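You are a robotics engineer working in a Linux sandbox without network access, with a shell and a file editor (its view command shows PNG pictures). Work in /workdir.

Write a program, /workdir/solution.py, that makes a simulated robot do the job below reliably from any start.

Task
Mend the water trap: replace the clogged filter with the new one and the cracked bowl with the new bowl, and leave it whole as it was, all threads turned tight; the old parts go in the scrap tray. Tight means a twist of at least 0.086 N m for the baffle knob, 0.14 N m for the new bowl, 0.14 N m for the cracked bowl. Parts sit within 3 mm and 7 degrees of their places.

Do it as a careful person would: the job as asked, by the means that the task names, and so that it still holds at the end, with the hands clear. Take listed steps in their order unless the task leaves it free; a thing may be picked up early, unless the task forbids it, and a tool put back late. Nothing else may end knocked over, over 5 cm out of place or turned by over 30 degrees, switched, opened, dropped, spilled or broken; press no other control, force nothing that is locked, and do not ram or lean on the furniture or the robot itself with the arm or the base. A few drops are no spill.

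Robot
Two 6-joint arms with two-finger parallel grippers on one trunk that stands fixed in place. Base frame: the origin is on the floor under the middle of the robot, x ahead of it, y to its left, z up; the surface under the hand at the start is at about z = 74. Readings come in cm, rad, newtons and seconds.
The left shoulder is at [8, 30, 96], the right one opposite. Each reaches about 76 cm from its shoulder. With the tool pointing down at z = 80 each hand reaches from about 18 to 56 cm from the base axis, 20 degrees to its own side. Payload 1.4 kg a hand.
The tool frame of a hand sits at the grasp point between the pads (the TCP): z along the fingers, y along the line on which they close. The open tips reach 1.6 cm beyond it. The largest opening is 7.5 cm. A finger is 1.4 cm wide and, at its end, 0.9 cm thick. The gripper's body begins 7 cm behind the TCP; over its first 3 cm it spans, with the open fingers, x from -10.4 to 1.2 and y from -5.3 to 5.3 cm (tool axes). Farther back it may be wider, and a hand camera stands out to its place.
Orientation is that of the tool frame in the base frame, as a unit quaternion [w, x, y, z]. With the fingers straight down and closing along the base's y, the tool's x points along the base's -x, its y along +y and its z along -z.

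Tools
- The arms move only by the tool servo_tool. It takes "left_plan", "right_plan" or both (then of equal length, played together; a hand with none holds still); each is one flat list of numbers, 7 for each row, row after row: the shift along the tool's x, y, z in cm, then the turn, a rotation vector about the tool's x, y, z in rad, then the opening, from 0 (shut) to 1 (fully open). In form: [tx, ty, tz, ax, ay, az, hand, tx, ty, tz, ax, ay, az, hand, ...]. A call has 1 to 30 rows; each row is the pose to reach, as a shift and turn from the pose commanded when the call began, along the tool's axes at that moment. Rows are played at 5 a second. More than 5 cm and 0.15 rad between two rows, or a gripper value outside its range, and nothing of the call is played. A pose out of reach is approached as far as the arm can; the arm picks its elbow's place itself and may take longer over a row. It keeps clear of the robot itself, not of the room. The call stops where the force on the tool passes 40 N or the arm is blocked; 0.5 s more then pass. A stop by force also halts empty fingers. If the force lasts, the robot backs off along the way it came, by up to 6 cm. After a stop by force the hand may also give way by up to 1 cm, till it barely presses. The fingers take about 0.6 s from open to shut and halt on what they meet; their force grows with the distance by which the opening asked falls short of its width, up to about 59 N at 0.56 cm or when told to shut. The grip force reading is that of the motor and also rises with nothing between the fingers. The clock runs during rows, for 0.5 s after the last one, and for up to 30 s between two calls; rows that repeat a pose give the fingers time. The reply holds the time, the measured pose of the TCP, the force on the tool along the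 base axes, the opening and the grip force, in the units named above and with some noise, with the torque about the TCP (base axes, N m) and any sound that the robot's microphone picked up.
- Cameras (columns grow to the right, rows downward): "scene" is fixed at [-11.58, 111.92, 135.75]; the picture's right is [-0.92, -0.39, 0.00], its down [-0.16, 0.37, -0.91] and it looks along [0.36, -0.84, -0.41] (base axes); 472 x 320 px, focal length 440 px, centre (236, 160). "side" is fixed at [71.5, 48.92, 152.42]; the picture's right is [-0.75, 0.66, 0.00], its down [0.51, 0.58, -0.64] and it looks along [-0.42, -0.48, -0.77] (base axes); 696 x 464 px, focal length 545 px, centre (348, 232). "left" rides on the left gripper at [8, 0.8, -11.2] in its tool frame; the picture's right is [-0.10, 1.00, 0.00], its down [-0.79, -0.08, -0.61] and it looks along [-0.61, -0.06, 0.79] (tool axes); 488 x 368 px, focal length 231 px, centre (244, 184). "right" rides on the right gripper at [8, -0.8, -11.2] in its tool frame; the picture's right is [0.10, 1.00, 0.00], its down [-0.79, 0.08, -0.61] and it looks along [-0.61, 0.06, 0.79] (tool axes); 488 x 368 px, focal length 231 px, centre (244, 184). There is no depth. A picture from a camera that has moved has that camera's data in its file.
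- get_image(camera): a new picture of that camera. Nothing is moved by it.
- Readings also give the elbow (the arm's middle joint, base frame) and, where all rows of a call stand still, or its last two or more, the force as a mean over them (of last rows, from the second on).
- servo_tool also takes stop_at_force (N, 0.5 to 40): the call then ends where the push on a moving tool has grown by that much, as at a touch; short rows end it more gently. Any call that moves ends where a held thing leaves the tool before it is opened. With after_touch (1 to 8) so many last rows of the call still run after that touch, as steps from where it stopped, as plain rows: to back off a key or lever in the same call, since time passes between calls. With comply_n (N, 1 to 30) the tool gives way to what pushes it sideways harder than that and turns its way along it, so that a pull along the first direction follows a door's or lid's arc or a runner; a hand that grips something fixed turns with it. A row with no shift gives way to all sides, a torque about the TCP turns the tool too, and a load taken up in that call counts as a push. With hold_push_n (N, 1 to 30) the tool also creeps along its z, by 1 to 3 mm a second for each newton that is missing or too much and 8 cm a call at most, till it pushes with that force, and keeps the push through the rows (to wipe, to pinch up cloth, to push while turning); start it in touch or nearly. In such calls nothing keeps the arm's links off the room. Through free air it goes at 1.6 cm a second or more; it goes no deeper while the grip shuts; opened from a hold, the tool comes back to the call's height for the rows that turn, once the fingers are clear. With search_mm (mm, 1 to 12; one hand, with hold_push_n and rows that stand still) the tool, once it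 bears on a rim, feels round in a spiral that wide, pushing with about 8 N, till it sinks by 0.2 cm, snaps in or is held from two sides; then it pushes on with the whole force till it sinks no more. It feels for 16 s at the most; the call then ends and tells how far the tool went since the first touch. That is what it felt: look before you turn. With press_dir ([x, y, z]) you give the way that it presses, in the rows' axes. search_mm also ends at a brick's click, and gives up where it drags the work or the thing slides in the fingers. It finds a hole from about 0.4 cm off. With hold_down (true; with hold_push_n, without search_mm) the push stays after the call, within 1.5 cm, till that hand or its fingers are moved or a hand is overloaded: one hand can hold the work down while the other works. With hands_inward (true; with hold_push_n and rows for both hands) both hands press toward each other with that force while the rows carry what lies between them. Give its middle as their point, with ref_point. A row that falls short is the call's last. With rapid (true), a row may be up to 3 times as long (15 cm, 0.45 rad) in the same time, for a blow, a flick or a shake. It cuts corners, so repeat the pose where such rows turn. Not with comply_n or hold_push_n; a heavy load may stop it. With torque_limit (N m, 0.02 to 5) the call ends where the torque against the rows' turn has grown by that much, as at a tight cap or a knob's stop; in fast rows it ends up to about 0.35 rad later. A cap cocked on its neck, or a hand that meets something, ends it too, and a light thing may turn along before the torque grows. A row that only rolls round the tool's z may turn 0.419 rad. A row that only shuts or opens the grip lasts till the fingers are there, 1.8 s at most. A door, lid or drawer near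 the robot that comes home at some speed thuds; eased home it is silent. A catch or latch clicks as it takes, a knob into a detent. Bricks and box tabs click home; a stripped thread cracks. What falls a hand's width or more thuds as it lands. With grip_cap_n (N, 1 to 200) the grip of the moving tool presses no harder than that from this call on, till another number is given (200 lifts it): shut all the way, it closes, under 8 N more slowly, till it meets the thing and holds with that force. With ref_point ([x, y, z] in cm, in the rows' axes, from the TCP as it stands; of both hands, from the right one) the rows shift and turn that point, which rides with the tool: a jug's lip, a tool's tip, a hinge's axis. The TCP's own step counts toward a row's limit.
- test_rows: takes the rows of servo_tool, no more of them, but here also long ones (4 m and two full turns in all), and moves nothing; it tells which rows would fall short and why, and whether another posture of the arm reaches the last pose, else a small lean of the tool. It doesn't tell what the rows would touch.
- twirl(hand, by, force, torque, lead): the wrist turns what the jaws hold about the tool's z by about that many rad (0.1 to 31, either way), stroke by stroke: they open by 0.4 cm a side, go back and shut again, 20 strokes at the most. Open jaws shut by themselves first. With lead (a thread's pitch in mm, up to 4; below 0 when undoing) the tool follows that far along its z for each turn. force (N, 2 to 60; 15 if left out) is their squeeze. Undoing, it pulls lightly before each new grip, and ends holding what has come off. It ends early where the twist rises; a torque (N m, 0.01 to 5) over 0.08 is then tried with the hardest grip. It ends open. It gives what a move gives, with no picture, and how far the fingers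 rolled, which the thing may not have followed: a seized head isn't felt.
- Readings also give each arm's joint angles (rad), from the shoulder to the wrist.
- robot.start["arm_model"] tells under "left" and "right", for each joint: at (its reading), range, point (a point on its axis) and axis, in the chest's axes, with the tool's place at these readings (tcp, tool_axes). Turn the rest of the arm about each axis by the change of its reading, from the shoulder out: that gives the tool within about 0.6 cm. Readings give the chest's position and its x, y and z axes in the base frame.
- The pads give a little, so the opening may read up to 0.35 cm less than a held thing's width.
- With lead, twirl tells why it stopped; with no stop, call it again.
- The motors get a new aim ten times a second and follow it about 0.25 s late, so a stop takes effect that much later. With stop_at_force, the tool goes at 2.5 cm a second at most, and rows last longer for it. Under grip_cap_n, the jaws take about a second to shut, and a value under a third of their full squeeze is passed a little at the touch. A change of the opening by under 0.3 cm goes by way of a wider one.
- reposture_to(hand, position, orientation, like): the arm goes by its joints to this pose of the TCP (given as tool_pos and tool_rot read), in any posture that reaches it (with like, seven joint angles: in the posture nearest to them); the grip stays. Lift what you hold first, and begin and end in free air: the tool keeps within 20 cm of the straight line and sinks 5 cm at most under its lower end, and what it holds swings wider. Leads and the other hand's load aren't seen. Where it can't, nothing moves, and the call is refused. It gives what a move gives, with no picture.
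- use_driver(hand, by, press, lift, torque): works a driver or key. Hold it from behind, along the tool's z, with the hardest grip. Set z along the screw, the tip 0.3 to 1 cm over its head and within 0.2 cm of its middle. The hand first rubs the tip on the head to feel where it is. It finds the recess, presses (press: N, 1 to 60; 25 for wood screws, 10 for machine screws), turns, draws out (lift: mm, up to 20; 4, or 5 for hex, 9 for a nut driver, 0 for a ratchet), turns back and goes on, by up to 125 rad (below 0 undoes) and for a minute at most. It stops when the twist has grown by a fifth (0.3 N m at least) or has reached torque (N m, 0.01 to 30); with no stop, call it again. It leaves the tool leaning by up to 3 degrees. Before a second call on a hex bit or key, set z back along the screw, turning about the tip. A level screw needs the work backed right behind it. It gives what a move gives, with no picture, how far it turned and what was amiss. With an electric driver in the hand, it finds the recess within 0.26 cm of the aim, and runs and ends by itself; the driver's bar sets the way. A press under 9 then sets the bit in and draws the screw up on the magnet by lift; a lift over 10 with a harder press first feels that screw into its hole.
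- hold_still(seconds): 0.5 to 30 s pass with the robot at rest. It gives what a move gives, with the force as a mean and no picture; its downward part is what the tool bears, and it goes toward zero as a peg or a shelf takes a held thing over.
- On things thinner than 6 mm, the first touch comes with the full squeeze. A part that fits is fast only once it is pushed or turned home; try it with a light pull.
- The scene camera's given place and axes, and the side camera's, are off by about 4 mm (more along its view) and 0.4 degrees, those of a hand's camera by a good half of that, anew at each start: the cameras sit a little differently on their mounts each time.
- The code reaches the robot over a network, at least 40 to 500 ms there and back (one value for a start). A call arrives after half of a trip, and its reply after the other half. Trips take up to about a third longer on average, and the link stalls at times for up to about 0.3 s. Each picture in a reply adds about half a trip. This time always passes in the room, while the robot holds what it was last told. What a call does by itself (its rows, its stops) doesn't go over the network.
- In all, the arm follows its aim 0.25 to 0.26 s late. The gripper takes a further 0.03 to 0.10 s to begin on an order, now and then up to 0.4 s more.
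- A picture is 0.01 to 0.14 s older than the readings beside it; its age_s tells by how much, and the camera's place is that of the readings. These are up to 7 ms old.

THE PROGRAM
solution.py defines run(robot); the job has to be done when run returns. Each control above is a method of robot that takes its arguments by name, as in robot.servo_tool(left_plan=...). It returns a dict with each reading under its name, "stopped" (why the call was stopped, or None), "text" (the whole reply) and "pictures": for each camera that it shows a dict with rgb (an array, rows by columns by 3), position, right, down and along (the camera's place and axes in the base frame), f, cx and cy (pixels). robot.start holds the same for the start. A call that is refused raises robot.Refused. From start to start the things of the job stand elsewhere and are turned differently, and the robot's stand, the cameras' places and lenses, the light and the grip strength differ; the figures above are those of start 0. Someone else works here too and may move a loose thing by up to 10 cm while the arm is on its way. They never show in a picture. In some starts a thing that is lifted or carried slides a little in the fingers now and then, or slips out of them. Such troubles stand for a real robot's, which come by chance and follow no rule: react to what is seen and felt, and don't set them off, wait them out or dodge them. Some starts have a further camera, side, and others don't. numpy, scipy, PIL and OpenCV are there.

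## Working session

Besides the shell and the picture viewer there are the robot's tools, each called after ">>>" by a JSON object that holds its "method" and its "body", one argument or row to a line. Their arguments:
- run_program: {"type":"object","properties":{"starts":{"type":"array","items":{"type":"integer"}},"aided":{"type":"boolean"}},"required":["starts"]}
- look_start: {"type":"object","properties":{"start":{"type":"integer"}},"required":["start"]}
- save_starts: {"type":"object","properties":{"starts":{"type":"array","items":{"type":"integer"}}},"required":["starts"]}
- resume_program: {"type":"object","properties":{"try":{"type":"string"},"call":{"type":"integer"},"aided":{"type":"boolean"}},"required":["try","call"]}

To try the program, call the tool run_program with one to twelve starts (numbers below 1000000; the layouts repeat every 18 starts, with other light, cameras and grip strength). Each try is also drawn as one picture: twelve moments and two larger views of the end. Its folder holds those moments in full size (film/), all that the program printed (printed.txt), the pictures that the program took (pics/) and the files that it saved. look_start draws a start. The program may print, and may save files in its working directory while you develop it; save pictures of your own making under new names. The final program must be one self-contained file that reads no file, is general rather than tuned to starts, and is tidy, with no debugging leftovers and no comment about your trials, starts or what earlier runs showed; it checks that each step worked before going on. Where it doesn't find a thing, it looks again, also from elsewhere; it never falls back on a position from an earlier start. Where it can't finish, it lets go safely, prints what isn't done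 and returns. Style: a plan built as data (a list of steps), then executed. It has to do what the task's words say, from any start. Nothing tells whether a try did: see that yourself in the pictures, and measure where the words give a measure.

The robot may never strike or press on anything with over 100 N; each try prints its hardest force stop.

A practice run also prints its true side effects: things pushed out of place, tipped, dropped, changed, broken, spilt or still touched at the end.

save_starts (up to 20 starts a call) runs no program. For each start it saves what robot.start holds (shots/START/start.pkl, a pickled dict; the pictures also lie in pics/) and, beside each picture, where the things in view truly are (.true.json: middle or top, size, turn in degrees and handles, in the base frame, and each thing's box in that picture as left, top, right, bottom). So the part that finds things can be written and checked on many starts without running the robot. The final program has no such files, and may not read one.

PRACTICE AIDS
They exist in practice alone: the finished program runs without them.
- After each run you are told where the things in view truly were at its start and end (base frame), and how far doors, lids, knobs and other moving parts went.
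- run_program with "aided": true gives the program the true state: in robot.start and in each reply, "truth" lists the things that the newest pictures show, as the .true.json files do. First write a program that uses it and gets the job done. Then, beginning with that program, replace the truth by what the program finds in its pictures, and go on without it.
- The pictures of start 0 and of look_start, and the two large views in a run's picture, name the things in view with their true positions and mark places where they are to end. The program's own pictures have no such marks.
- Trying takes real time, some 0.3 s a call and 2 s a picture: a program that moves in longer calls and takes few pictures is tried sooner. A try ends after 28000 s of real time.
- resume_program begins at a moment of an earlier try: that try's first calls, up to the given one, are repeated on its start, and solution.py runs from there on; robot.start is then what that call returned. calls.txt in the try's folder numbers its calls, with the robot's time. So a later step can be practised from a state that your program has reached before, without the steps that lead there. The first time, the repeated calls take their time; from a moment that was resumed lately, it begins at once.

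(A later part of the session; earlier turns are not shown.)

```bash
cd /workdir && cat src/05_dev.py src/10_base.py src/20_view.py src/30_arm.py
```

```text
import pickle, time, os, sys, json, types  # DEV
import numpy as np  # DEV
np.set_printoptions(precision=2, suppress=True, linewidth=170)  # DEV
RESUME = None  # DEV
def LOG(*a):  # DEV
    with open('log.txt', 'a') as f: print(*a, file=f)  # DEV
def DUMP(name, thing):  # DEV
    with open(name, 'ab') as f: pickle.dump(thing, f)  # DEV
class Tap:  # DEV
    def __init__(s, robot):  # DEV
        s.robot, s.start, s.Refused, s.n, s.truth, s.t, s.known, s.board, s.step = robot, robot.start, robot.Refused, 0, robot.start.get('truth'), 0, {}, None, ''  # DEV
        s.note(s.truth)  # DEV
    def note(s, truth):  # DEV
        for t in truth or []:  # DEV
            if 'centre' in t: s.known[t['name']] = t  # DEV
        if 'repair board' in s.known: s.board = np.array(s.known['repair board']['centre'])  # DEV
    def __getattr__(s, name):  # DEV
        if name.startswith('__'): raise AttributeError(name)  # DEV
        def f(**k):  # DEV
            r = getattr(s.robot, name)(**k); s.n += 1; s.t = r.get('t', s.t)  # DEV
            if r.get('truth') and name == 'get_image': s.truth = r['truth']; s.note(s.truth)  # DEV
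            x = [l for l in r['text'].split('\n') if not l.startswith(('left_', 'right_', 'chest', 't:', 'taken', 'stops so far', 'stopped')) and 'joints allow' not in l]  # DEV
            if x or r.get('stopped'): LOG('   [%d %s t=%.0f]' % (s.n, name, s.t), r.get('stopped'), x)  # DEV
            if name != 'get_image': DUMP('calls.pkl', (s.n, name, k, {a: b for a, b in r.items() if a not in ('pictures', 'truth', 'text')}))  # DEV
            return r  # DEV
        return f  # DEV
def KEEP(arm, view, tag=''):  # DEV
    DUMP('views.pkl', dict(n=arm.robot.n, tag=arm.robot.step, hand=arm.name, jpg=cv2.imencode('.png', view.rgb.astype(np.uint8))[1], f=view.f, centre=view.centre, pose=(view.pose.p, view.pose.R), tool=(view.tool.p, view.tool.R), mount=(arm.mount.p, arm.mount.R), width=arm.width, fixed=view.fixed, truth=arm.robot.truth, q=arm.q, board=arm.calibration.board.copy(), true_board=arm.robot.board))  # DEV
def MODULE():  # DEV
    m = types.ModuleType(Tap.__module__); m.__dict__.update(globals()); sys.modules[Tap.__module__] = m  # DEV
def STORE(robot, job, k):  # DEV
    MODULE(); robot.step = k  # DEV
    replies = [a.reply for a in job.arms]  # DEV
    for a in job.arms: a.robot = None; a.reply = {x: y for x, y in a.reply.items() if x != 'pictures'}  # DEV
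    pickle.dump((job, k, robot.n, robot.known), open('state_%d_%d.pkl' % (k, robot.n), 'wb'))  # DEV
    for a in job.arms: a.robot = robot  # DEV
    LOG('SAVED', k, 'at call', robot.n, 't=%.0f' % robot.t, 'cpu %.0f' % time.process_time())  # DEV
def RESTORE(robot):  # DEV
    if not RESUME: return None  # DEV
    MODULE(); job, k, robot.n, robot.known = pickle.load(open(RESUME, 'rb')); robot.note(robot.truth)  # DEV
    for a in job.arms: a.robot = robot; a.read(robot.start)  # DEV
    for n, p in Bench().parts.items(): q = job.bench.parts[n]; q.kind, q.shape, q.marks, q.enough = p.kind, p.shape, p.marks, p.enough  # DEV
    return job, k  # DEV
def ERR(job, part, pose):  # DEV
    r = job.arms[0].robot; t = r.known.get({'trap head': 'water trap head'}.get(part.name, part.name))  # DEV
    if not t or r.board is None: return ''  # DEV
    return 'E%s t%d' % (pose.place(EZ * part.shape.height / 2) - (np.array(t['centre']) - r.board), t['tilt'])  # DEV
"""Mends the water trap: new filter and new bowl on, old ones into the scrap tray.

Lengths are in cm. The world frame lies at the middle of the repair board's top face, square with its
grid. The grid gives the true pose of each hand camera, which corrects the arms' readings as they go.
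"""
import functools
import itertools
from dataclasses import dataclass

import cv2
import numpy as np
from scipy import ndimage as ndi
from scipy.linalg import block_diag
from scipy.optimize import least_squares
from scipy.spatial.transform import Rotation

EX, EY, EZ = np.eye(3)
DOWN = np.diag([-1.0, 1.0, -1.0])


class Trouble(Exception):
    """A step did not work; back tells how many steps before it have to be done again."""

    def __init__(self, words, back=0):
        super().__init__(words)
        self.back = back


# ---------------------------------------------------------------- geometry

def skew(a):
    return np.array([[0.0, -a[2], a[1]], [a[2], 0.0, -a[0]], [-a[1], a[0], 0.0]])


def turn(w):
    """Rotation matrix of a rotation vector."""
    return cv2.Rodrigues(np.asarray(w, float))[0]


def turn_of(R):
    """Rotation vector of a rotation matrix."""
    return Rotation.from_matrix(R).as_rotvec()


def squared_up(M):
    u, _, vt = np.linalg.svd(np.asarray(M, float))
    return u @ vt


def unit(v):
    v = np.asarray(v, float)
    return v / np.maximum(np.linalg.norm(v, axis=-1, keepdims=True), 1e-12)


def norm(v):
    return float(np.linalg.norm(v))


def heading(angle):
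    return np.array([np.cos(angle), np.sin(angle), 0.0])


def wrap(angle):
    return (angle + np.pi) % (2 * np.pi) - np.pi


def at_height(p, z):
    return np.array([p[0], p[1], z], float)


def angle_between(a, b):
    return float(np.arccos(np.clip(unit(a) @ unit(b), -1.0, 1.0)))


def swing(a, b):
    """The shortest rotation that takes direction a to direction b."""
    return turn(unit(np.cross(a, b)) * angle_between(a, b))


def transposed(M):
    return np.swapaxes(M, -1, -2)


@dataclass
class Pose:
    """A place and an orientation, or a batch of them."""
    p: np.ndarray
    R: np.ndarray

    def __matmul__(self, other):
        return Pose(self.p + (self.R @ other.p[..., None])[..., 0], self.R @ other.R)

    def __getitem__(self, k):
        return Pose(self.p[k], self.R[k])

    def inverse(self):
        return Pose(-(transposed(self.R) @ self.p[..., None])[..., 0], transposed(self.R))

    def place(self, points):
        return (self.p if self.p.ndim == 1 else self.p[:, None]) + np.asarray(points, float) @ transposed(self.R)

    def local(self, points):
        return (np.asarray(points, float) - self.p) @ self.R

    def moved(self, shift):
        return Pose(self.p + shift, self.R)

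    def nudged(self, d):
        """Shifted by d[:3] and turned about its own origin by d[3:], in the outer frame's axes."""
        return Pose(self.p + d[:3], turn(d[3:]) @ self.R)

    def gap_to(self, other):
        return np.concatenate([other.p - self.p, turn_of(other.R @ transposed(self.R))], -1)

    @property
    def axis(self):
        return self.R[..., 2]


def batch(poses):
    return Pose(np.array([pose.p for pose in poses]), np.array([pose.R for pose in poses]))


def turned(w):
    return Pose(np.zeros(3), turn(w))


def along(foot, axis=EZ):
    """A frame at foot with z along the axis and y level."""
    bearing = np.arctan2(axis[1], axis[0])
    return Pose(np.asarray(foot, float), turn(EZ * bearing) @ turn(EY * angle_between(axis, EZ)))


def hand_pose(p, yaw, lean=0.0):
    """Fingers down at p with the camera looking towards yaw; a positive lean brings the camera over p."""
    return Pose(np.asarray(p, float), turn(EZ * yaw) @ turn(EY * lean) @ DOWN)


def yaw_of(tool):
    return np.arctan2(-tool.R[..., 0, 1], tool.R[..., 1, 1])


# ---------------------------------------------------------------- pictures

# Outline of the open fingers in the left hand's tool frame, each line from the tip back, with the
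# side on which the background lies. The right hand is the mirror image.
FINGER_LINES = [
    (1, [[0.44, -3.75, 1.34], [-0.15, -3.75, 1.42], [-0.81, -3.75, 1.01], [-1.66, -3.75, -0.04],
         [-2.62, -3.75, -1.47], [-3.50, -3.75, -2.80]]),
    (-1, [[0.5, -4.136, 1.44], [0.5, -4.319, 0.45], [0.5, -4.477, -0.54], [0.5, -4.748, -1.52],
          [0.5, -5.258, -2.68], [0.5, -5.837, -4.09]]),
    (-1, [[0.25, 3.75, 1.50], [-0.35, 3.75, 1.59], [-1.03, 3.75, 1.04], [-1.87, 3.75, 0.02],
          [-2.72, 3.75, -1.49], [-3.52, 3.75, -2.85]]),
    (1, [[0.5, 4.080, 1.26], [0.5, 4.271, 0.23], [0.5, 4.434, -0.80], [0.5, 4.740, -1.71],
         [0.5, 5.245, -2.87], [0.5, 5.764, -4.12]]),
]
FINGER_HULL = np.array([[0.55, 0.0, 1.55], [-0.7, 0.0, 1.6], [0.55, 0.45, 1.5], [0.55, 1.05, -1.7],
                        [0.55, 2.7, -5.6], [0.55, 2.9, -7.2], [-5.5, 0.0, -6.0], [0.55, 0.0, -7.2]])
BODY_HULL = np.array([[x, y, z] for x in (-10.4, 1.3) for y in (-5.3, 5.3) for z in (-6.6, -9.5)])
CAMERA_MOUNT = Pose(np.array([7.959, 0.777, -11.273]), turn([-0.4960, -0.5470, 1.6010]))
FULL_OPENING = 7.5


class View:
    """One picture, with the camera's pose in the world and what the own gripper hides."""

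    def __init__(self, picture):
        self.rgb = np.asarray(picture["rgb"])[..., :3].astype(np.float32)
        self.grey = self.rgb.mean(2)
        self.f = picture["f"]
        self.centre = np.array([picture["cx"], picture["cy"]], float)
        axes = np.array([picture["right"], picture["down"], picture["along"]], float).T
        self.told = Pose(np.array(picture["position"], float), squared_up(axes))
        self.pose = self.told
        self.hidden = np.zeros(self.grey.shape, np.uint8)
        self.tool = self.on_grid = self.opening = None
        self.fixed = False

    def pixels(self, points, pose=None):
        y = (pose or self.pose).local(points)
        return self.centre + self.f * y[..., :2] / np.maximum(y[..., 2:], 0.5)

    def rays(self, uv):
        uv = np.asarray(uv, float)
        return np.concatenate([(uv - self.centre) / self.f, np.ones(uv.shape[:-1] + (1,))], -1)

    def on_level(self, uv, z, pose=None):
        pose = pose or self.pose
        d = self.rays(uv) @ pose.R.T
        return pose.p + d * ((z - pose.p[2]) / np.minimum(d[..., 2:], -1e-3))

    def sample(self, image, uv):
        at = [uv[..., 1] - 0.5, uv[..., 0] - 0.5]
        if image.ndim == 2:
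            return ndi.map_coordinates(image, at, order=1, mode="nearest")
        return np.stack([ndi.map_coordinates(image[..., k], at, order=1, mode="nearest")
                         for k in range(image.shape[2])], -1)

    def pick(self, image, uv, *layer):
        rows, cols = image.shape[:2]
        return image[(np.clip(uv[..., 1].astype(int), 0, rows - 1), np.clip(uv[..., 0].astype(int), 0, cols - 1), *layer)]

    def frames(self, uv):
        return np.all((uv >= 2) & (uv < np.array(self.grey.shape[::-1]) - 2), -1)

    def shows(self, uv):
        return self.frames(uv) & (self.pick(self.hidden, uv) == 0)

    def hide(self, points, pose=None):
        uv = np.clip(self.pixels(points, pose), -3000, 3000)
        cv2.fillConvexPoly(self.hidden, cv2.convexHull(np.round(uv - 0.5).astype(np.int32)), 1)

    def hide_gripper(self, mount, opening):
        self.opening = opening
        for side in (1, -1):
            self.hide((FINGER_HULL + EY * opening / 2) * [1, side, 1], mount)
        self.hide(BODY_HULL, mount)
        self.hidden = cv2.dilate(self.hidden, np.ones((3, 3), np.uint8))

    def edges(self, image, uv, normals, reach, rising):
        """Offset along each normal to the strongest edge, and its strength.

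        rising is +1 where the image grows along the normal, -1 where it falls and 0 for either.
        """
        steps = np.arange(-reach - 1, reach + 1.01, 0.25)
        profile = self.sample(image, uv[:, None] + steps[None, :, None] * normals[:, None])
        slope = 4 * ndi.gaussian_filter1d(profile, 3, axis=1, order=1)[:, 4:-4]
        if slope.ndim == 3:
            slope = np.linalg.norm(slope, axis=2)
        else:
            sign = np.broadcast_to(rising, len(uv))[:, None]
            slope = np.where(sign == 0, np.abs(slope), slope * sign)
        k = np.clip(slope.argmax(1), 1, slope.shape[1] - 2)
        i = np.arange(len(k))
        a, b, c = slope[i, k - 1], slope[i, k], slope[i, k + 1]
        return -reach + 0.25 * (k + np.clip((a - c) / 2 / np.minimum(a - 2 * b + c, -1e-6), -1, 1)), b


def nominal_mount(side):
    flip = np.diag([1.0, side, 1.0])
    return Pose(flip @ CAMERA_MOUNT.p, flip @ CAMERA_MOUNT.R @ np.diag([side, 1.0, 1.0]))


def fit_mount(view, side):
    """The camera's true pose on the hand, from the outline of the open fingers, and the share that fits."""
    points, tangents, outward = [], [], []
    for sign, line in FINGER_LINES:
        line = np.array(line) * [1, side, 1]
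        for a, b in zip(line, line[1:]):
            for t in (0.125, 0.375, 0.625, 0.875):
                points.append(a + t * (b - a))
                tangents.append(b - a)
                outward.append(sign * side)
    points, tangents, outward = np.array(points), np.array(tangents), np.array(outward)[:, None]
    mount, x = nominal_mount(side), np.zeros(6)
    for reach, scale in ((12, 2.0), (6, 1.0), (2, 0.3), (2, 0.3)):
        uv = view.pixels(points, mount.nudged(x))
        along = unit(view.pixels(points + 0.01 * tangents, mount.nudged(x)) - uv)
        normals = along[:, ::-1] * [1, -1] * outward
        image = np.log(view.grey + 10) if reach > 2 else view.grey
        found = uv + normals * view.edges(image, uv, normals, reach, 1)[0][:, None]

        def misfit(d):
            off = ((view.pixels(points, mount.nudged(d)) - found) * normals).sum(1)
            return np.r_[off, d[:3] / 0.6, d[3:] / 0.012]

        fit = least_squares(misfit, x, loss="cauchy", f_scale=scale, x_scale=[1] * 3 + [0.05] * 3)
        x = fit.x
    return mount.nudged(x), float(np.mean(np.abs(fit.fun[:-6]) < 0.4))


# ---------------------------------------------------------------- the board's grid

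BOARD_HALF = np.array([15.0, 20.0])
TABLE_Z = -1.0
GRID_PITCH = np.array([1.979, 1.985])
GRID_PHASE = np.array([0.99, 0.0])
GRID_LINES = (np.r_[GRID_PITCH[0] * (np.arange(14) - 6.5), 14.08],
              np.r_[-19.03, GRID_PITCH[1] * np.arange(-9, 10), 19.03])


class Grid:
    """The thin bright lines in a view, and the camera pose that lays them on the board's grid."""

    def __init__(self, view):
        self.view = view
        g = np.log(view.grey + 12)
        gx, gy, gxx, gyy, gxy = (ndi.gaussian_filter(g, 1.0, order=o)
                                 for o in ((0, 1), (1, 0), (0, 2), (2, 0), (1, 1)))
        split = np.hypot((gxx - gyy) / 2, gxy) + 1e-6
        ridge = split - (gxx + gyy) / 2
        weight = np.clip(ridge, 0, 0.05) ** 2
        a = ndi.gaussian_filter((gyy - gxx) / 2 / split * weight, 2.0)
        b = ndi.gaussian_filter(-gxy / split * weight, 2.0)
        straight = np.hypot(a, b) > 0.7 * ndi.gaussian_filter(weight, 2.0)
        angle = 0.5 * np.arctan2(b, a)
        nx, ny = np.cos(angle), np.sin(angle)
        t = -(gx * nx + gy * ny) / np.minimum(gxx * nx * nx + 2 * gxy * nx * ny + gyy * ny * ny, -1e-6)
        keep = (ridge > 0.010) & straight & (np.abs(t * nx) <= 0.5) & (np.abs(t * ny) <= 0.5)
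        rows, cols = np.nonzero(keep)
        normals = np.stack([nx[keep], ny[keep]], -1).astype(float)
        uv = np.stack([cols, rows], -1) + 0.5 + t[keep][:, None] * normals
        smooth = ndi.gaussian_filter(g, 0.7)
        even = np.abs(view.sample(smooth, uv + 2.8 * normals) - view.sample(smooth, uv - 2.8 * normals)) < 0.15
< truncated lines 352-510 >
... board):
        self.chain, self.board = chain, np.array(board, float)
        self.x = np.zeros(33)
        self.x[self.PLAY] = [-0.0028, -0.0008, 0.0, -0.001, -0.0015, -0.0015]
        self.P = np.diag(self.SPREAD ** 2)

    def bend(self, q, way):
        """What the joints truly have beyond their readings, and the load that each bears."""
        tool, J = self.chain.forward(q)
        weight_at = (tool.R @ [-4.4, 0.0, -14.0])[..., None, :]
        load = (J[..., 2, :] + np.cross(transposed(J[..., 3:, :]), weight_at)[..., 2]) / 40
        return self.x[self.OFFSET] + self.x[self.SAG] * load + self.x[self.PLAY] * way, load

    def shoulder(self):
        centre = self.chain.points[0]
        d = self.x[self.SHOULDER]
        R = turn(d[3:])
        return Pose(centre + d[:3] - R @ centre - self.board, R)

    def predict(self, q, way):
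        """The tool's true pose in the world, and its derivative by the state."""
        bend, load = self.bend(q, way)
        tool, J = self.chain.forward(q + bend)
        frame = self.shoulder()
        J = np.vstack([frame.R @ J[:3], frame.R @ J[3:]])
        base = np.eye(6)
        base[:3, 3:] = -skew(frame.R @ (tool.p - self.chain.points[0]))
        tool = frame @ tool @ turned(self.x[self.TOOL])
        H = np.hstack([J, J * load, J * way, base, np.vstack([np.zeros((3, 3)), tool.R]), np.eye(6)])
        return tool.nudged(self.x[self.LOCAL]), H

    def solve(self, goal, seed, way):
        """Motor readings at which the tool truly has this pose."""
        plain = goal.nudged(-self.x[self.LOCAL]) @ turned(-self.x[self.TOOL])
        true = self.chain.inverse(self.shoulder().inverse() @ plain, seed + self.x[self.OFFSET])
        return true - self.bend(true - self.x[self.OFFSET], way)[0]

    def travel(self, change):
        """Lets the local error fade as the posture changes."""
        keep = np.ones(33)
        keep[self.LOCAL] = np.exp(-norm(change) / 0.6 - 0.01)
        self.x *= keep
        self.P = self.P * np.outer(keep, keep)
        self.P[self.LOCAL, self.LOCAL] += np.diag(self.LOCAL_SPREAD ** 2 * (1 - keep[self.LOCAL] ** 2))

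    def doubt(self, share):
        """Gives up a share of what was learnt."""
        self.P = self.P + share * np.diag(self.SPREAD ** 2)

    def spread(self, q, way):
        H = self.predict(q, way)[1]
        return H @ self.P @ H.T

    def learn(self, q, way, seen, covariance):
        prior = self.x.copy()
        for _ in range(3):
            tool, H = self.predict(q, way)
            gain = self.P @ H.T @ np.linalg.inv(H @ self.P @ H.T + covariance)
            self.x = prior + gain @ (tool.gap_to(seen) + H @ (self.x - prior))
        self.P = self.P - gain @ H @ self.P
        self.P = (self.P + self.P.T) / 2


def eased(length, speed):
    """The share of a way that lies behind after each row, starting and ending gently."""
    for count in itertools.count(2):
        k = np.arange(count)
        steps = np.minimum(np.minimum(0.6 * (k + 0.7), 0.45 * (k[::-1] + 0.4)), 0.2 * speed)
        if steps.sum() >= length:
            return np.cumsum(steps) / steps.sum()


class Arm:
    """One arm, moved to true poses in the world with the friction of its joints allowed for."""

    def __init__(self, robot, name, board):
        self.robot, self.name = robot, name
        self.side = 1 if name == "left" else -1
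        self.chain = Chain(robot.start, name)
        self.calibration = Calibration(self.chain, board)
        self.mount = nominal_mount(self.side)
        self.q = self.chain.zero.copy()
        self.way = np.zeros(6)
        self.read(robot.start)
        self.aim = self.q.copy()
        self.grip = 1.0
        self.stiff = np.zeros(6)
        self.unsure = np.zeros(6)
        self.anchored = False
        self.parked = False
        self.stopped = None
        self.mat_colours = []

    def read(self, reply):
        self.reply = reply
        q = np.array(reply[self.name + "_joint angles"], float)[JOINTS]
        tool, J = self.chain.forward(q)
        gap = np.array(reply[self.name + "_tool_pos"]) - tool.p
        q += J[:3].T @ np.linalg.solve(J[:3] @ J[:3].T + 100 * np.eye(3), gap)
        self.calibration.travel(q - self.q)
        self.q = q
        self.width = reply[self.name + "_width"]

    @property
    def pose(self):
        return self.calibration.predict(self.q, self.way)[0]

    @property
    def shoulder(self):
        return self.calibration.shoulder().place(self.chain.points[0])

    @property
    def yaw(self):
        return yaw_of(self.pose)

    def bearing(self, point):
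        """The direction from the shoulder to a point."""
        d = np.asarray(point) - self.shoulder
        return np.arctan2(d[..., 1], d[..., 0])

    def joints_for(self, goal):
        bearing = self.bearing(goal.place([[-4.4, 0.0, -18.0]])[..., 0, :])
        roll = wrap(yaw_of(goal) - bearing)
        seed = np.stack(np.broadcast_arrays(-self.side * bearing, 0.5, 1.5, 1.0, np.pi / 2, self.side * roll), -1)
        return self.calibration.solve(goal, seed, np.zeros(6))

    def room(self, goal):
        return self.chain.room(self.joints_for(goal))

    def line(self, goals, speed, start=None):
        """Joint angles row by row along straight lines through the goals."""
        q = self.q if start is None else start
        way, least = self.way, min(self.chain.room(q) - 0.01, 0.0)
        poses = [self.calibration.predict(q, way)[0]] + list(goals)
        gaps = [a.gap_to(b) for a, b in zip(poses, poses[1:])]
        ends = np.r_[0.0, np.cumsum([max(norm(g[:3]), 20 * norm(g[3:]), 1e-4) for g in gaps])]
        path = []
        for s in eased(ends[-1], speed) * ends[-1]:
            k = min(np.searchsorted(ends, s) - 1, len(gaps) - 1)
            goal = poses[k].nudged(gaps[k] * (s - ends[k]) / (ends[k + 1] - ends[k]))
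            near = self.calibration.solve(goal, q, way)
            if self.chain.room(near) < least:
                raise Trouble(f"the {self.name} arm does not reach {np.round(goal.p, 1)}")
            way = self.ways(near - q, way)
            q = self.calibration.solve(goal, near, way)
            path.append(q if np.isfinite(q).all() else near)
            q = path[-1]
        return path

    def arch(self, end, lift, speed=16.0):
        """Joint angles row by row, straight to the end's but with the arm raised on the way."""
        change = end - self.q
        s = eased(norm(change * [40, 40, 30, 20, 20, 20]) + 60 * lift, speed)
        bump = np.sin(np.pi / 2 * np.minimum(np.minimum(s, 1 - s) / 0.3, 1.0))
        slow = s - lift / (lift + 0.1) * np.sin(2 * np.pi * s) / (2 * np.pi)
        return self.q + slow[:, None] * change - lift * bump[:, None] * np.eye(6)[1]

    def friction(self, q):
        """The middle and half the width of the band of aims within which each joint sticks."""
        load = abs(self.calibration.bend(q, 0.0)[1][1]) - 0.95
        return (q + 1e-3 * np.array([0.0, -3.3, -3.5 - 8 * load, 0.7 + 7 * load, 0.0, 0.0]),
                1e-3 * np.array([6.0 - 6 * load, 24.6 + 22.5 * load, 16.0, 12.5, 15.5, 14.5]))

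    @staticmethod
    def ways(change, before):
        return np.clip(before + change / 0.002, -1, 1)

    def leads(self, path):
        """The aims that take the joints along a path: each is led by what its friction takes up."""
        q, (middle, slack) = self.q, self.friction(self.q)
        lead, aims = np.clip((self.aim - middle) / slack, -1, 1), []
        for row in path:
            lead, q = self.ways(row - q, lead), row
            middle, slack = self.friction(q)
            aims.append(middle + slack * lead)
        return aims

    def play(self, aims, opening=None, rest=1, **options):
        """Sends the motors' aims as rows. False where the call was stopped."""
        grip = self.grip if opening is None else float(np.clip(opening / FULL_OPENING, 0, 1))
        rows, last = [], self.aim
        for aim in aims:
            aim = np.clip(aim, self.chain.low + 0.03, self.chain.high - 0.015)
            gap = self.chain.forward(last)[0].gap_to(self.chain.forward(aim)[0])
            parts = int(max(norm(gap[:3]) / 4.5, norm(gap[3:]) / 0.142)) + 1
            rows += [last + (aim - last) * (k + 1) / parts for k in range(parts)]
            last = aim
        rows += [last] * rest
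        for first in range(0, len(rows), 30):
            origin, plan, start = self.chain.forward(self.aim)[0].inverse(), [], self.q
            for aim in rows[first:first + 30]:
                step = origin @ self.chain.forward(aim)[0]
                plan += [*step.p, *turn_of(step.R), grip]
            self.read(self.robot.servo_tool(**{self.name + "_plan": [float(v) for v in plan]}, **options))
            middle, slack = self.friction(self.q)
            pull = np.clip(1.5 * (aim - middle) / slack, -1, 1)
            self.way = np.where(np.abs(pull) == 1, pull, self.ways(self.q - start, self.way))
            self.aim, self.grip = aim, grip
            self.stopped = self.reply["stopped"]
            if self.stopped:
                self.settle()
                return False
            if "out of reach" in self.reply["text"]:
                self.aim, self.unsure = np.clip(aim, middle - slack, middle + slack), np.ones(6)
                return False
        return True

    def settle(self):
        """Makes the pose at which the arm rests after a stop the commanded one."""
        self.read(self.robot.hold_still(seconds=0.6))
        self.aim = self.q.copy()
        tool = self.chain.forward(self.q)[0]
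        x, y, z, w = Rotation.from_matrix(tool.R).as_quat().tolist()
        try:
            self.read(self.robot.reposture_to(hand=self.name, position=tool.p.tolist(), orientation=[w, x, y, z],
                                              like=self.reply[self.name + "_joint angles"]))
        except self.robot.Refused:
            self.unsure = np.ones(6)

    def go(self, *goals, speed=12.0, **options):
        """Moves to the goals one after the other, in straight lines."""
        path = []
        for goal in goals:
            path += self.line([goal], speed, path[-1] if path else None)
        return self.follow(path, **options)

    def follow(self, path, **options):
        start, aims = self.q, self.leads(path)
        if not self.play(aims, **options):
            return False
        middle, slack = self.friction(path[-1])
        gain = self.unsure * (np.abs(aims[-1] - middle) > 0.99 * slack) * (np.abs(self.q - start) > 0.02)
        self.aim = self.aim + gain * np.clip(self.q - path[-1], -0.02, 0.02)
        self.unsure = self.unsure / (1 + gain)
        return True

    def glide(self, goals, speed=13.0, **options):
        """Moves through the goals without halting."""
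        return self.play(self.leads(self.line(goals, speed)), **options)

    def relax(self, **options):
        """Takes the pull off all joints, so that friction holds them firmly."""
        return self.play([self.friction(self.q)[0]], **options)

    def trim(self, shift, point):
        """Shifts a point of the tool sideways by the wrist alone, which moves more finely than the arm."""
        tool, H = self.calibration.predict(self.q, self.way)
        J = H[:3, 3:5] + np.cross(H[3:, 3:5].T, tool.R @ point).T
        change = np.zeros(6)
        change[3:5] = np.linalg.solve(J[:2], shift[:2])
        middle, slack = self.friction(self.q + change)
        pull = middle + np.sign(change) * (np.abs(change) > 0.0012) * (slack + self.stiff)
        before = self.q
        self.play([pull, pull, pull, middle], rest=0)
        short = (before + change - self.q) * np.sign(change)
        self.stiff = np.clip(self.stiff + 0.6 * np.clip(short, -0.004, 0.004) * (np.abs(change) > 0.0012), -0.006, 0.008)

    def dip_way(self, point):
        """Where a point of the tool goes for each cm that the shoulder alone lowers it."""
        tool, H = self.calibration.predict(self.q, self.way)
        way = H[:3, 1] + np.cross(H[3:, 1], tool.R @ point)
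        return way / -way[2], -1 / way[2]

    def dip(self, depth, point):
        """Lowers the tool by the shoulder alone: along a known line, however the joint sticks and slips."""
        change = self.dip_way(point)[1] * depth
        middle, slack = self.friction(self.q)
        joint = np.eye(6)[1]
        count = int(abs(depth) / 0.15) + 2
        return self.play([middle + joint * (np.sign(change) * slack[1] + change * (k + 1) / count) for k in range(count)])

    def jaws(self, opening, rest=3, **options):
        return self.play([], opening, rest, **options)

    def look(self):
        """A picture from the hand's camera, placed in the world by the board's grid where that shows."""
        view = View(self.robot.get_image(camera=self.name)["pictures"][self.name])
        view.hide_gripper(self.mount, self.width)
        q = self.chain.inverse(view.told @ nominal_mount(self.side).inverse(), self.q)
        if np.abs(q - self.q).max() < 0.02:
            self.q = q
        view.fixed = self.fix(view)
        view.tool = self.pose
        view.pose = view.tool @ self.mount
        if view.fixed:
            blurred = cv2.medianBlur(view.rgb.astype(np.uint8), 7)
            self.mat_colours.append(np.median(view.pick(blurred, view.on_grid), 0))
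        KEEP(self, view)  # DEV
        return view

    def fix(self, view):
        grid, tool = Grid(view), self.pose
        spread = self.calibration.spread(self.q, self.way)
        doubt = np.degrees(np.sqrt(np.diag(spread)[3:]).max())
        searches = [(9.0, 1.5, (-1.2, -0.6, 0.0, 0.6, 1.2))] if doubt > 1.5 else [
            (0.75, 0.75, (-0.3, 0.0, 0.3)), (3.0, 1.0, (-0.5, 0.0, 0.5))]
        for search in searches:
            camera, power = grid.lock(tool @ self.mount, tool.p, *search)
            if power < 0.45:
                continue
            camera, covariance, count = grid.refine(camera, endless=not self.anchored)
            if count < (300 if doubt > 1.5 else 60):
                continue
            seen = camera @ self.mount.inverse()
            carry = np.eye(6)
            carry[:3, 3:] = -skew(seen.p - camera.p)
            covariance = carry @ covariance @ carry.T * ((1 if self.anchored else 6) + (150 / count) ** 2)
            covariance += np.diag([0.01] * 3 + [0.0005] * 3) ** 2
            gap = tool.gap_to(seen)
            surprise = gap @ np.linalg.solve(spread + covariance, gap)
            LOG('fix', self.name, 'pw %.2f n %d surprise %.0f' % (power, count, surprise), np.round(gap[:3], 2), np.round(np.degrees(gap[3:]), 2))  # DEV
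            if surprise < count / 6 or count > 300 and search is searches[-1]:
                if surprise > 60:
                    self.calibration.doubt(min(surprise / 2000, 1.0))
                self.calibration.learn(self.q, self.way, seen, covariance)
                return True
        LOG('no fix', self.name, 'pw %.2f' % power)  # DEV
        return False
```

```bash
cd /workdir && sed -n 160,250p src/20_view.py; sed -n 1,80p src/30_arm.py
```

```text
        normals = np.stack([nx[keep], ny[keep]], -1).astype(float)
        uv = np.stack([cols, rows], -1) + 0.5 + t[keep][:, None] * normals
        smooth = ndi.gaussian_filter(g, 0.7)
        even = np.abs(view.sample(smooth, uv + 2.8 * normals) - view.sample(smooth, uv - 2.8 * normals)) < 0.15
        colour = view.sample(view.rgb, uv)
        keep = even & view.shows(uv) & (colour[:, 0] - colour[:, 1] < 0.25 * (colour.mean(1) + 10))
        self.uv, self.normals = uv[keep], normals[keep]
        self.rays = view.rays(self.uv)

    def families(self, pose):
        """For each point the axis across its line, and how far the line's direction is off."""
        off = [np.abs((unit(v[:2] - self.rays[:, :2] * v[2]) * self.normals).sum(1)) for v in pose.R[:2]]
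        return (off[0] < off[1]).astype(int), np.minimum(*off)

    def lock(self, pose, pivot, span, step, rises):
        """Turns the camera about pivot till the lines repeat at the grid's pitch, and shifts it into phase."""
        family, off = self.families(pose)
        far = np.linalg.norm(self.view.on_level(self.uv, 0.0, pose) - pose.p, axis=1)
        chosen = np.nonzero((off < 0.3) & (far < 1.6 * pose.p[2]))[0]
        chosen = chosen[::max(1, len(chosen) // 400)]
        family = family[chosen]
        if min((family == 0).sum(), (family == 1).sum()) < 25:
            return pose, 0.0
        steps = np.radians(np.arange(-span, span + 0.01, step))
        turns = Rotation.from_rotvec(list(itertools.product(steps, repeat=3))).as_matrix()
        eyes = pivot + turns @ (pose.p - pivot)
        d = np.einsum("kij,nj->kni", turns, self.rays[chosen] @ pose.R.T)
        slope = np.where(family == 0, d[..., 0] / GRID_PITCH[0], d[..., 1] / GRID_PITCH[1]) / -d[..., 2]
        best = (-1.0,)
        for rise in rises:
            angle = (2 * np.pi * slope * (eyes[:, 2:] + rise)).astype(np.float32)
            wave = np.cos(angle) + 1j * np.sin(angle)
            sums = np.stack([wave[:, family == axis].sum(1) for axis in (0, 1)], 1)
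            k = np.abs(sums).sum(1).argmax()
            if np.abs(sums[k]).sum() > best[0]:
                best = (np.abs(sums[k]).sum(), eyes[k] + EZ * rise, turns[k], np.angle(sums[k]) / (2 * np.pi))
        power, eye, turned, phase = best
        shift = ((GRID_PHASE - eye[:2]) / GRID_PITCH - phase + 0.5) % 1 - 0.5
        return Pose(eye + np.r_[shift * GRID_PITCH, 0.0], turned @ pose.R), power / len(chosen)

    def refine(self, pose, endless=False):
        """Least-squares pose, its covariance, and the number of points that fit in the weaker family."""
        for scale in (1.0, 0.5, 0.3):
            ground = self.view.on_level(self.uv, 0.0, pose)
            family, off = self.families(pose)
            keep = off < 0.25
            foot = ground.copy()
            for axis, lines in enumerate(GRID_LINES):
                if endless:
                    lines = GRID_PHASE[axis] + GRID_PITCH[axis] * np.arange(-40, 41)
                nearest = lines[np.abs(ground[:, axis, None] - lines).argmin(1)]
                foot[:, axis] = np.where(family == axis, nearest, ground[:, axis])
                keep &= (ground[:, axis] > lines[0] - 0.4) & (ground[:, axis] < lines[-1] + 0.4)
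            if keep.sum() < 60:
                return pose, None, 0
            foot, rays, family = foot[keep], self.rays[keep], family[keep]
            along = np.where(family[:, None] == 0, EY, EX)

            def misfit(d):
                camera = pose.nudged(d)
                plane = np.cross(foot - camera.p, along) @ camera.R
                return (plane * rays).sum(1) / np.hypot(plane[:, 0], plane[:, 1]) * self.view.f

            fit = least_squares(misfit, np.zeros(6), loss="cauchy", f_scale=scale,
                                x_scale=[1] * 3 + [0.03] * 3, max_nfev=12)
            pose = pose.nudged(fit.x)
        good = np.abs(fit.fun) < 0.5
        self.view.on_grid = self.uv[keep][good]
        covariance = np.linalg.inv(fit.jac.T @ fit.jac + 1e-6 * np.eye(6)) * 0.8 ** 2
        return pose, covariance, int(min((good & (family == 0)).sum(), (good & (family == 1)).sum()))


def board_offset(views, reach):
    """By how many whole squares of its grid the dark mat lies off the origin in these views."""
    cells = np.stack(np.meshgrid(np.arange(-70, 71), np.arange(-80, 81), indexing="ij"), -1)
    points = np.concatenate([(cells + 0.5) * GRID_PITCH / 4, np.zeros(cells.shape[:2] + (1,))], -1)
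    votes, counts = np.zeros((2,) + cells.shape[:2])
    for view in views:
        mat = np.median(view.sample(ndi.grey_opening(view.grey, size=5), view.on_grid))
        uv = view.pixels(points)
        colour = view.sample(cv2.medianBlur(view.rgb.astype(np.uint8), 5).astype(np.float32), uv)
        grey = colour.mean(-1) + 1
        seen = view.shows(uv) & (np.linalg.norm(points - view.pose.p, axis=-1) < 1.8 * view.pose.p[2])
        seen &= (np.ptp(colour, axis=-1) < 0.4 * grey) & (grey > 0.55 * mat)
        votes += seen * np.clip(np.log(1.45 * mat / grey) / 0.25, -1, 1)
        counts += seen
    votes /= np.maximum(counts, 1)
    shifts = [np.r_[k * GRID_PITCH, 0.0] for k in itertools.product(range(-reach, reach + 1), repeat=2)]
    scores = [votes[np.all(np.abs(points - shift)[..., :2] < BOARD_HALF - 0.3, -1)].sum() for shift in shifts]
    LOG('anchor', shifts[int(np.argmax(scores))], np.sort(scores)[-3:])  # DEV
    return shifts[int(np.argmax(scores))]

# ---------------------------------------------------------------- the arms

JOINTS = [0, 1, 3, 4, 5, 6]
STRAIGHT_ELBOW = 0.24
TRUNK_FRONT, TRUNK_TOP = 16.6, 95.0


class Chain:
    """Kinematics of one arm as its motors read it, in the base frame."""

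    def __init__(self, start, name):
        model = start["arm_model"][name]
        chest = Pose(np.array(start["chest position"], float), np.array(start["chest axes"], float).T)
        self.zero = np.array(model["at"])[JOINTS]
        self.low, self.high = np.array(model["range"])[JOINTS].T
        self.low[2] = STRAIGHT_ELBOW
        self.points = chest.place(np.array(model["point"])[JOINTS])
        self.axes = unit(np.array(model["axis"])[JOINTS] @ chest.R.T)
        self.tool = chest @ Pose(np.array(model["tcp"], float), squared_up(np.array(model["tool_axes"]).T))

    def forward(self, q):
        """The tool's pose and the Jacobian."""
        R, t = np.broadcast_to(np.eye(3), q.shape[:-1] + (3, 3)), np.zeros(3)
        axes, points = np.empty((2,) + q.shape + (3,))
        for j, K in enumerate(map(skew, self.axes)):
            angle = q[..., j, None, None] - self.zero[j]
            axes[..., j, :], points[..., j, :] = R @ self.axes[j], R @ self.points[j] + t
            R = R @ (np.eye(3) + np.sin(angle) * K + (1 - np.cos(angle)) * (K @ K))
            t = points[..., j, :] - R @ self.points[j]
        tool = Pose(R @ self.tool.p + t, R @ self.tool.R)
        return tool, transposed(np.concatenate([np.cross(axes, tool.p[..., None, :] - points), axes], -1))

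    def inverse(self, goal, seed):
        """Joint angles for a pose, not a number where it is out of reach."""
        q = seed.copy()
        for _ in range(25):
            tool, J = self.forward(q)
            gap = tool.gap_to(goal)
            there = np.abs(gap * [1, 1, 1, 20, 20, 20]).max(-1, keepdims=True) < 2e-3
            if there.all():
                break
            step = np.linalg.solve(transposed(J) @ J + 1e-6 * np.eye(6), transposed(J) @ gap[..., None])[..., 0]
            q = q + step / np.maximum(1.0, np.abs(step).max(-1, keepdims=True) / 0.5)
            q[..., 2] = np.maximum(q[..., 2], STRAIGHT_ELBOW + 0.03)
        return np.where(there, q, np.nan)

    def room(self, q):
        """How far the nearest joint is from its end, or the hand from the trunk (rad; 1 cm counts 0.04)."""
        tool = self.forward(q)[0]
        body, camera = tool.place(BODY_HULL), tool.place([CAMERA_MOUNT.p * [1, 0, 1]])[..., 0, :]
        trunk = np.maximum(body[..., 0] - TRUNK_FRONT, body[..., 2] - TRUNK_TOP).min(-1)
        shoulder = np.linalg.norm((camera - self.points[0])[..., :2], axis=-1) - 11.5
        shoulder = np.maximum(shoulder, camera[..., 2] - TRUNK_TOP - 10.0)
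        platform = np.maximum(camera[..., 0] - TRUNK_FRONT - 2.5, camera[..., 2] - TRUNK_TOP + 2.0)
        ends = (np.minimum(q - self.low, self.high - q) * [1, 1, 0.4, 1, 1, 1]).min(-1)
        return np.nan_to_num(np.minimum(ends, 0.04 * np.min([trunk, shoulder, platform], 0)), nan=-9.0)


class Calibration:
    """Kalman filter that learns where the tool truly is for given motor readings.

    State: joint offsets, sag under gravity, play in the gears, the shoulder's pose, a turn of the
    tool frame, and an error that holds only near the present posture.
    """
    OFFSET, SAG, PLAY, SHOULDER, TOOL, LOCAL = (slice(0, 6), slice(6, 12), slice(12, 18), slice(18, 24),
                                                slice(24, 27), slice(27, 33))
    LOCAL_SPREAD = np.array([0.09] * 3 + [0.0025] * 3)
    SPREAD = np.r_[0.02, 0.02, 0.02, 0.05, 0.05, 0.05, 0.0, 0.015, 0.02, 0.03, 0.0, 0.0, [0.0012] * 6,
                   2.0, 2.0, 0.5, 0.012, 0.015, 0.03, [0.004] * 3, LOCAL_SPREAD]

    def __init__(self, chain, board):
        self.chain, self.board = chain, np.array(board, float)
        self.x = np.zeros(33)
        self.x[self.PLAY] = [-0.0028, -0.0008, 0.0, -0.001, -0.0015, -0.0015]
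        self.P = np.diag(self.SPREAD ** 2)

    def bend(self, q, way):
        """What the joints truly have beyond their readings, and the load that each bears."""
        tool, J = self.chain.forward(q)
```

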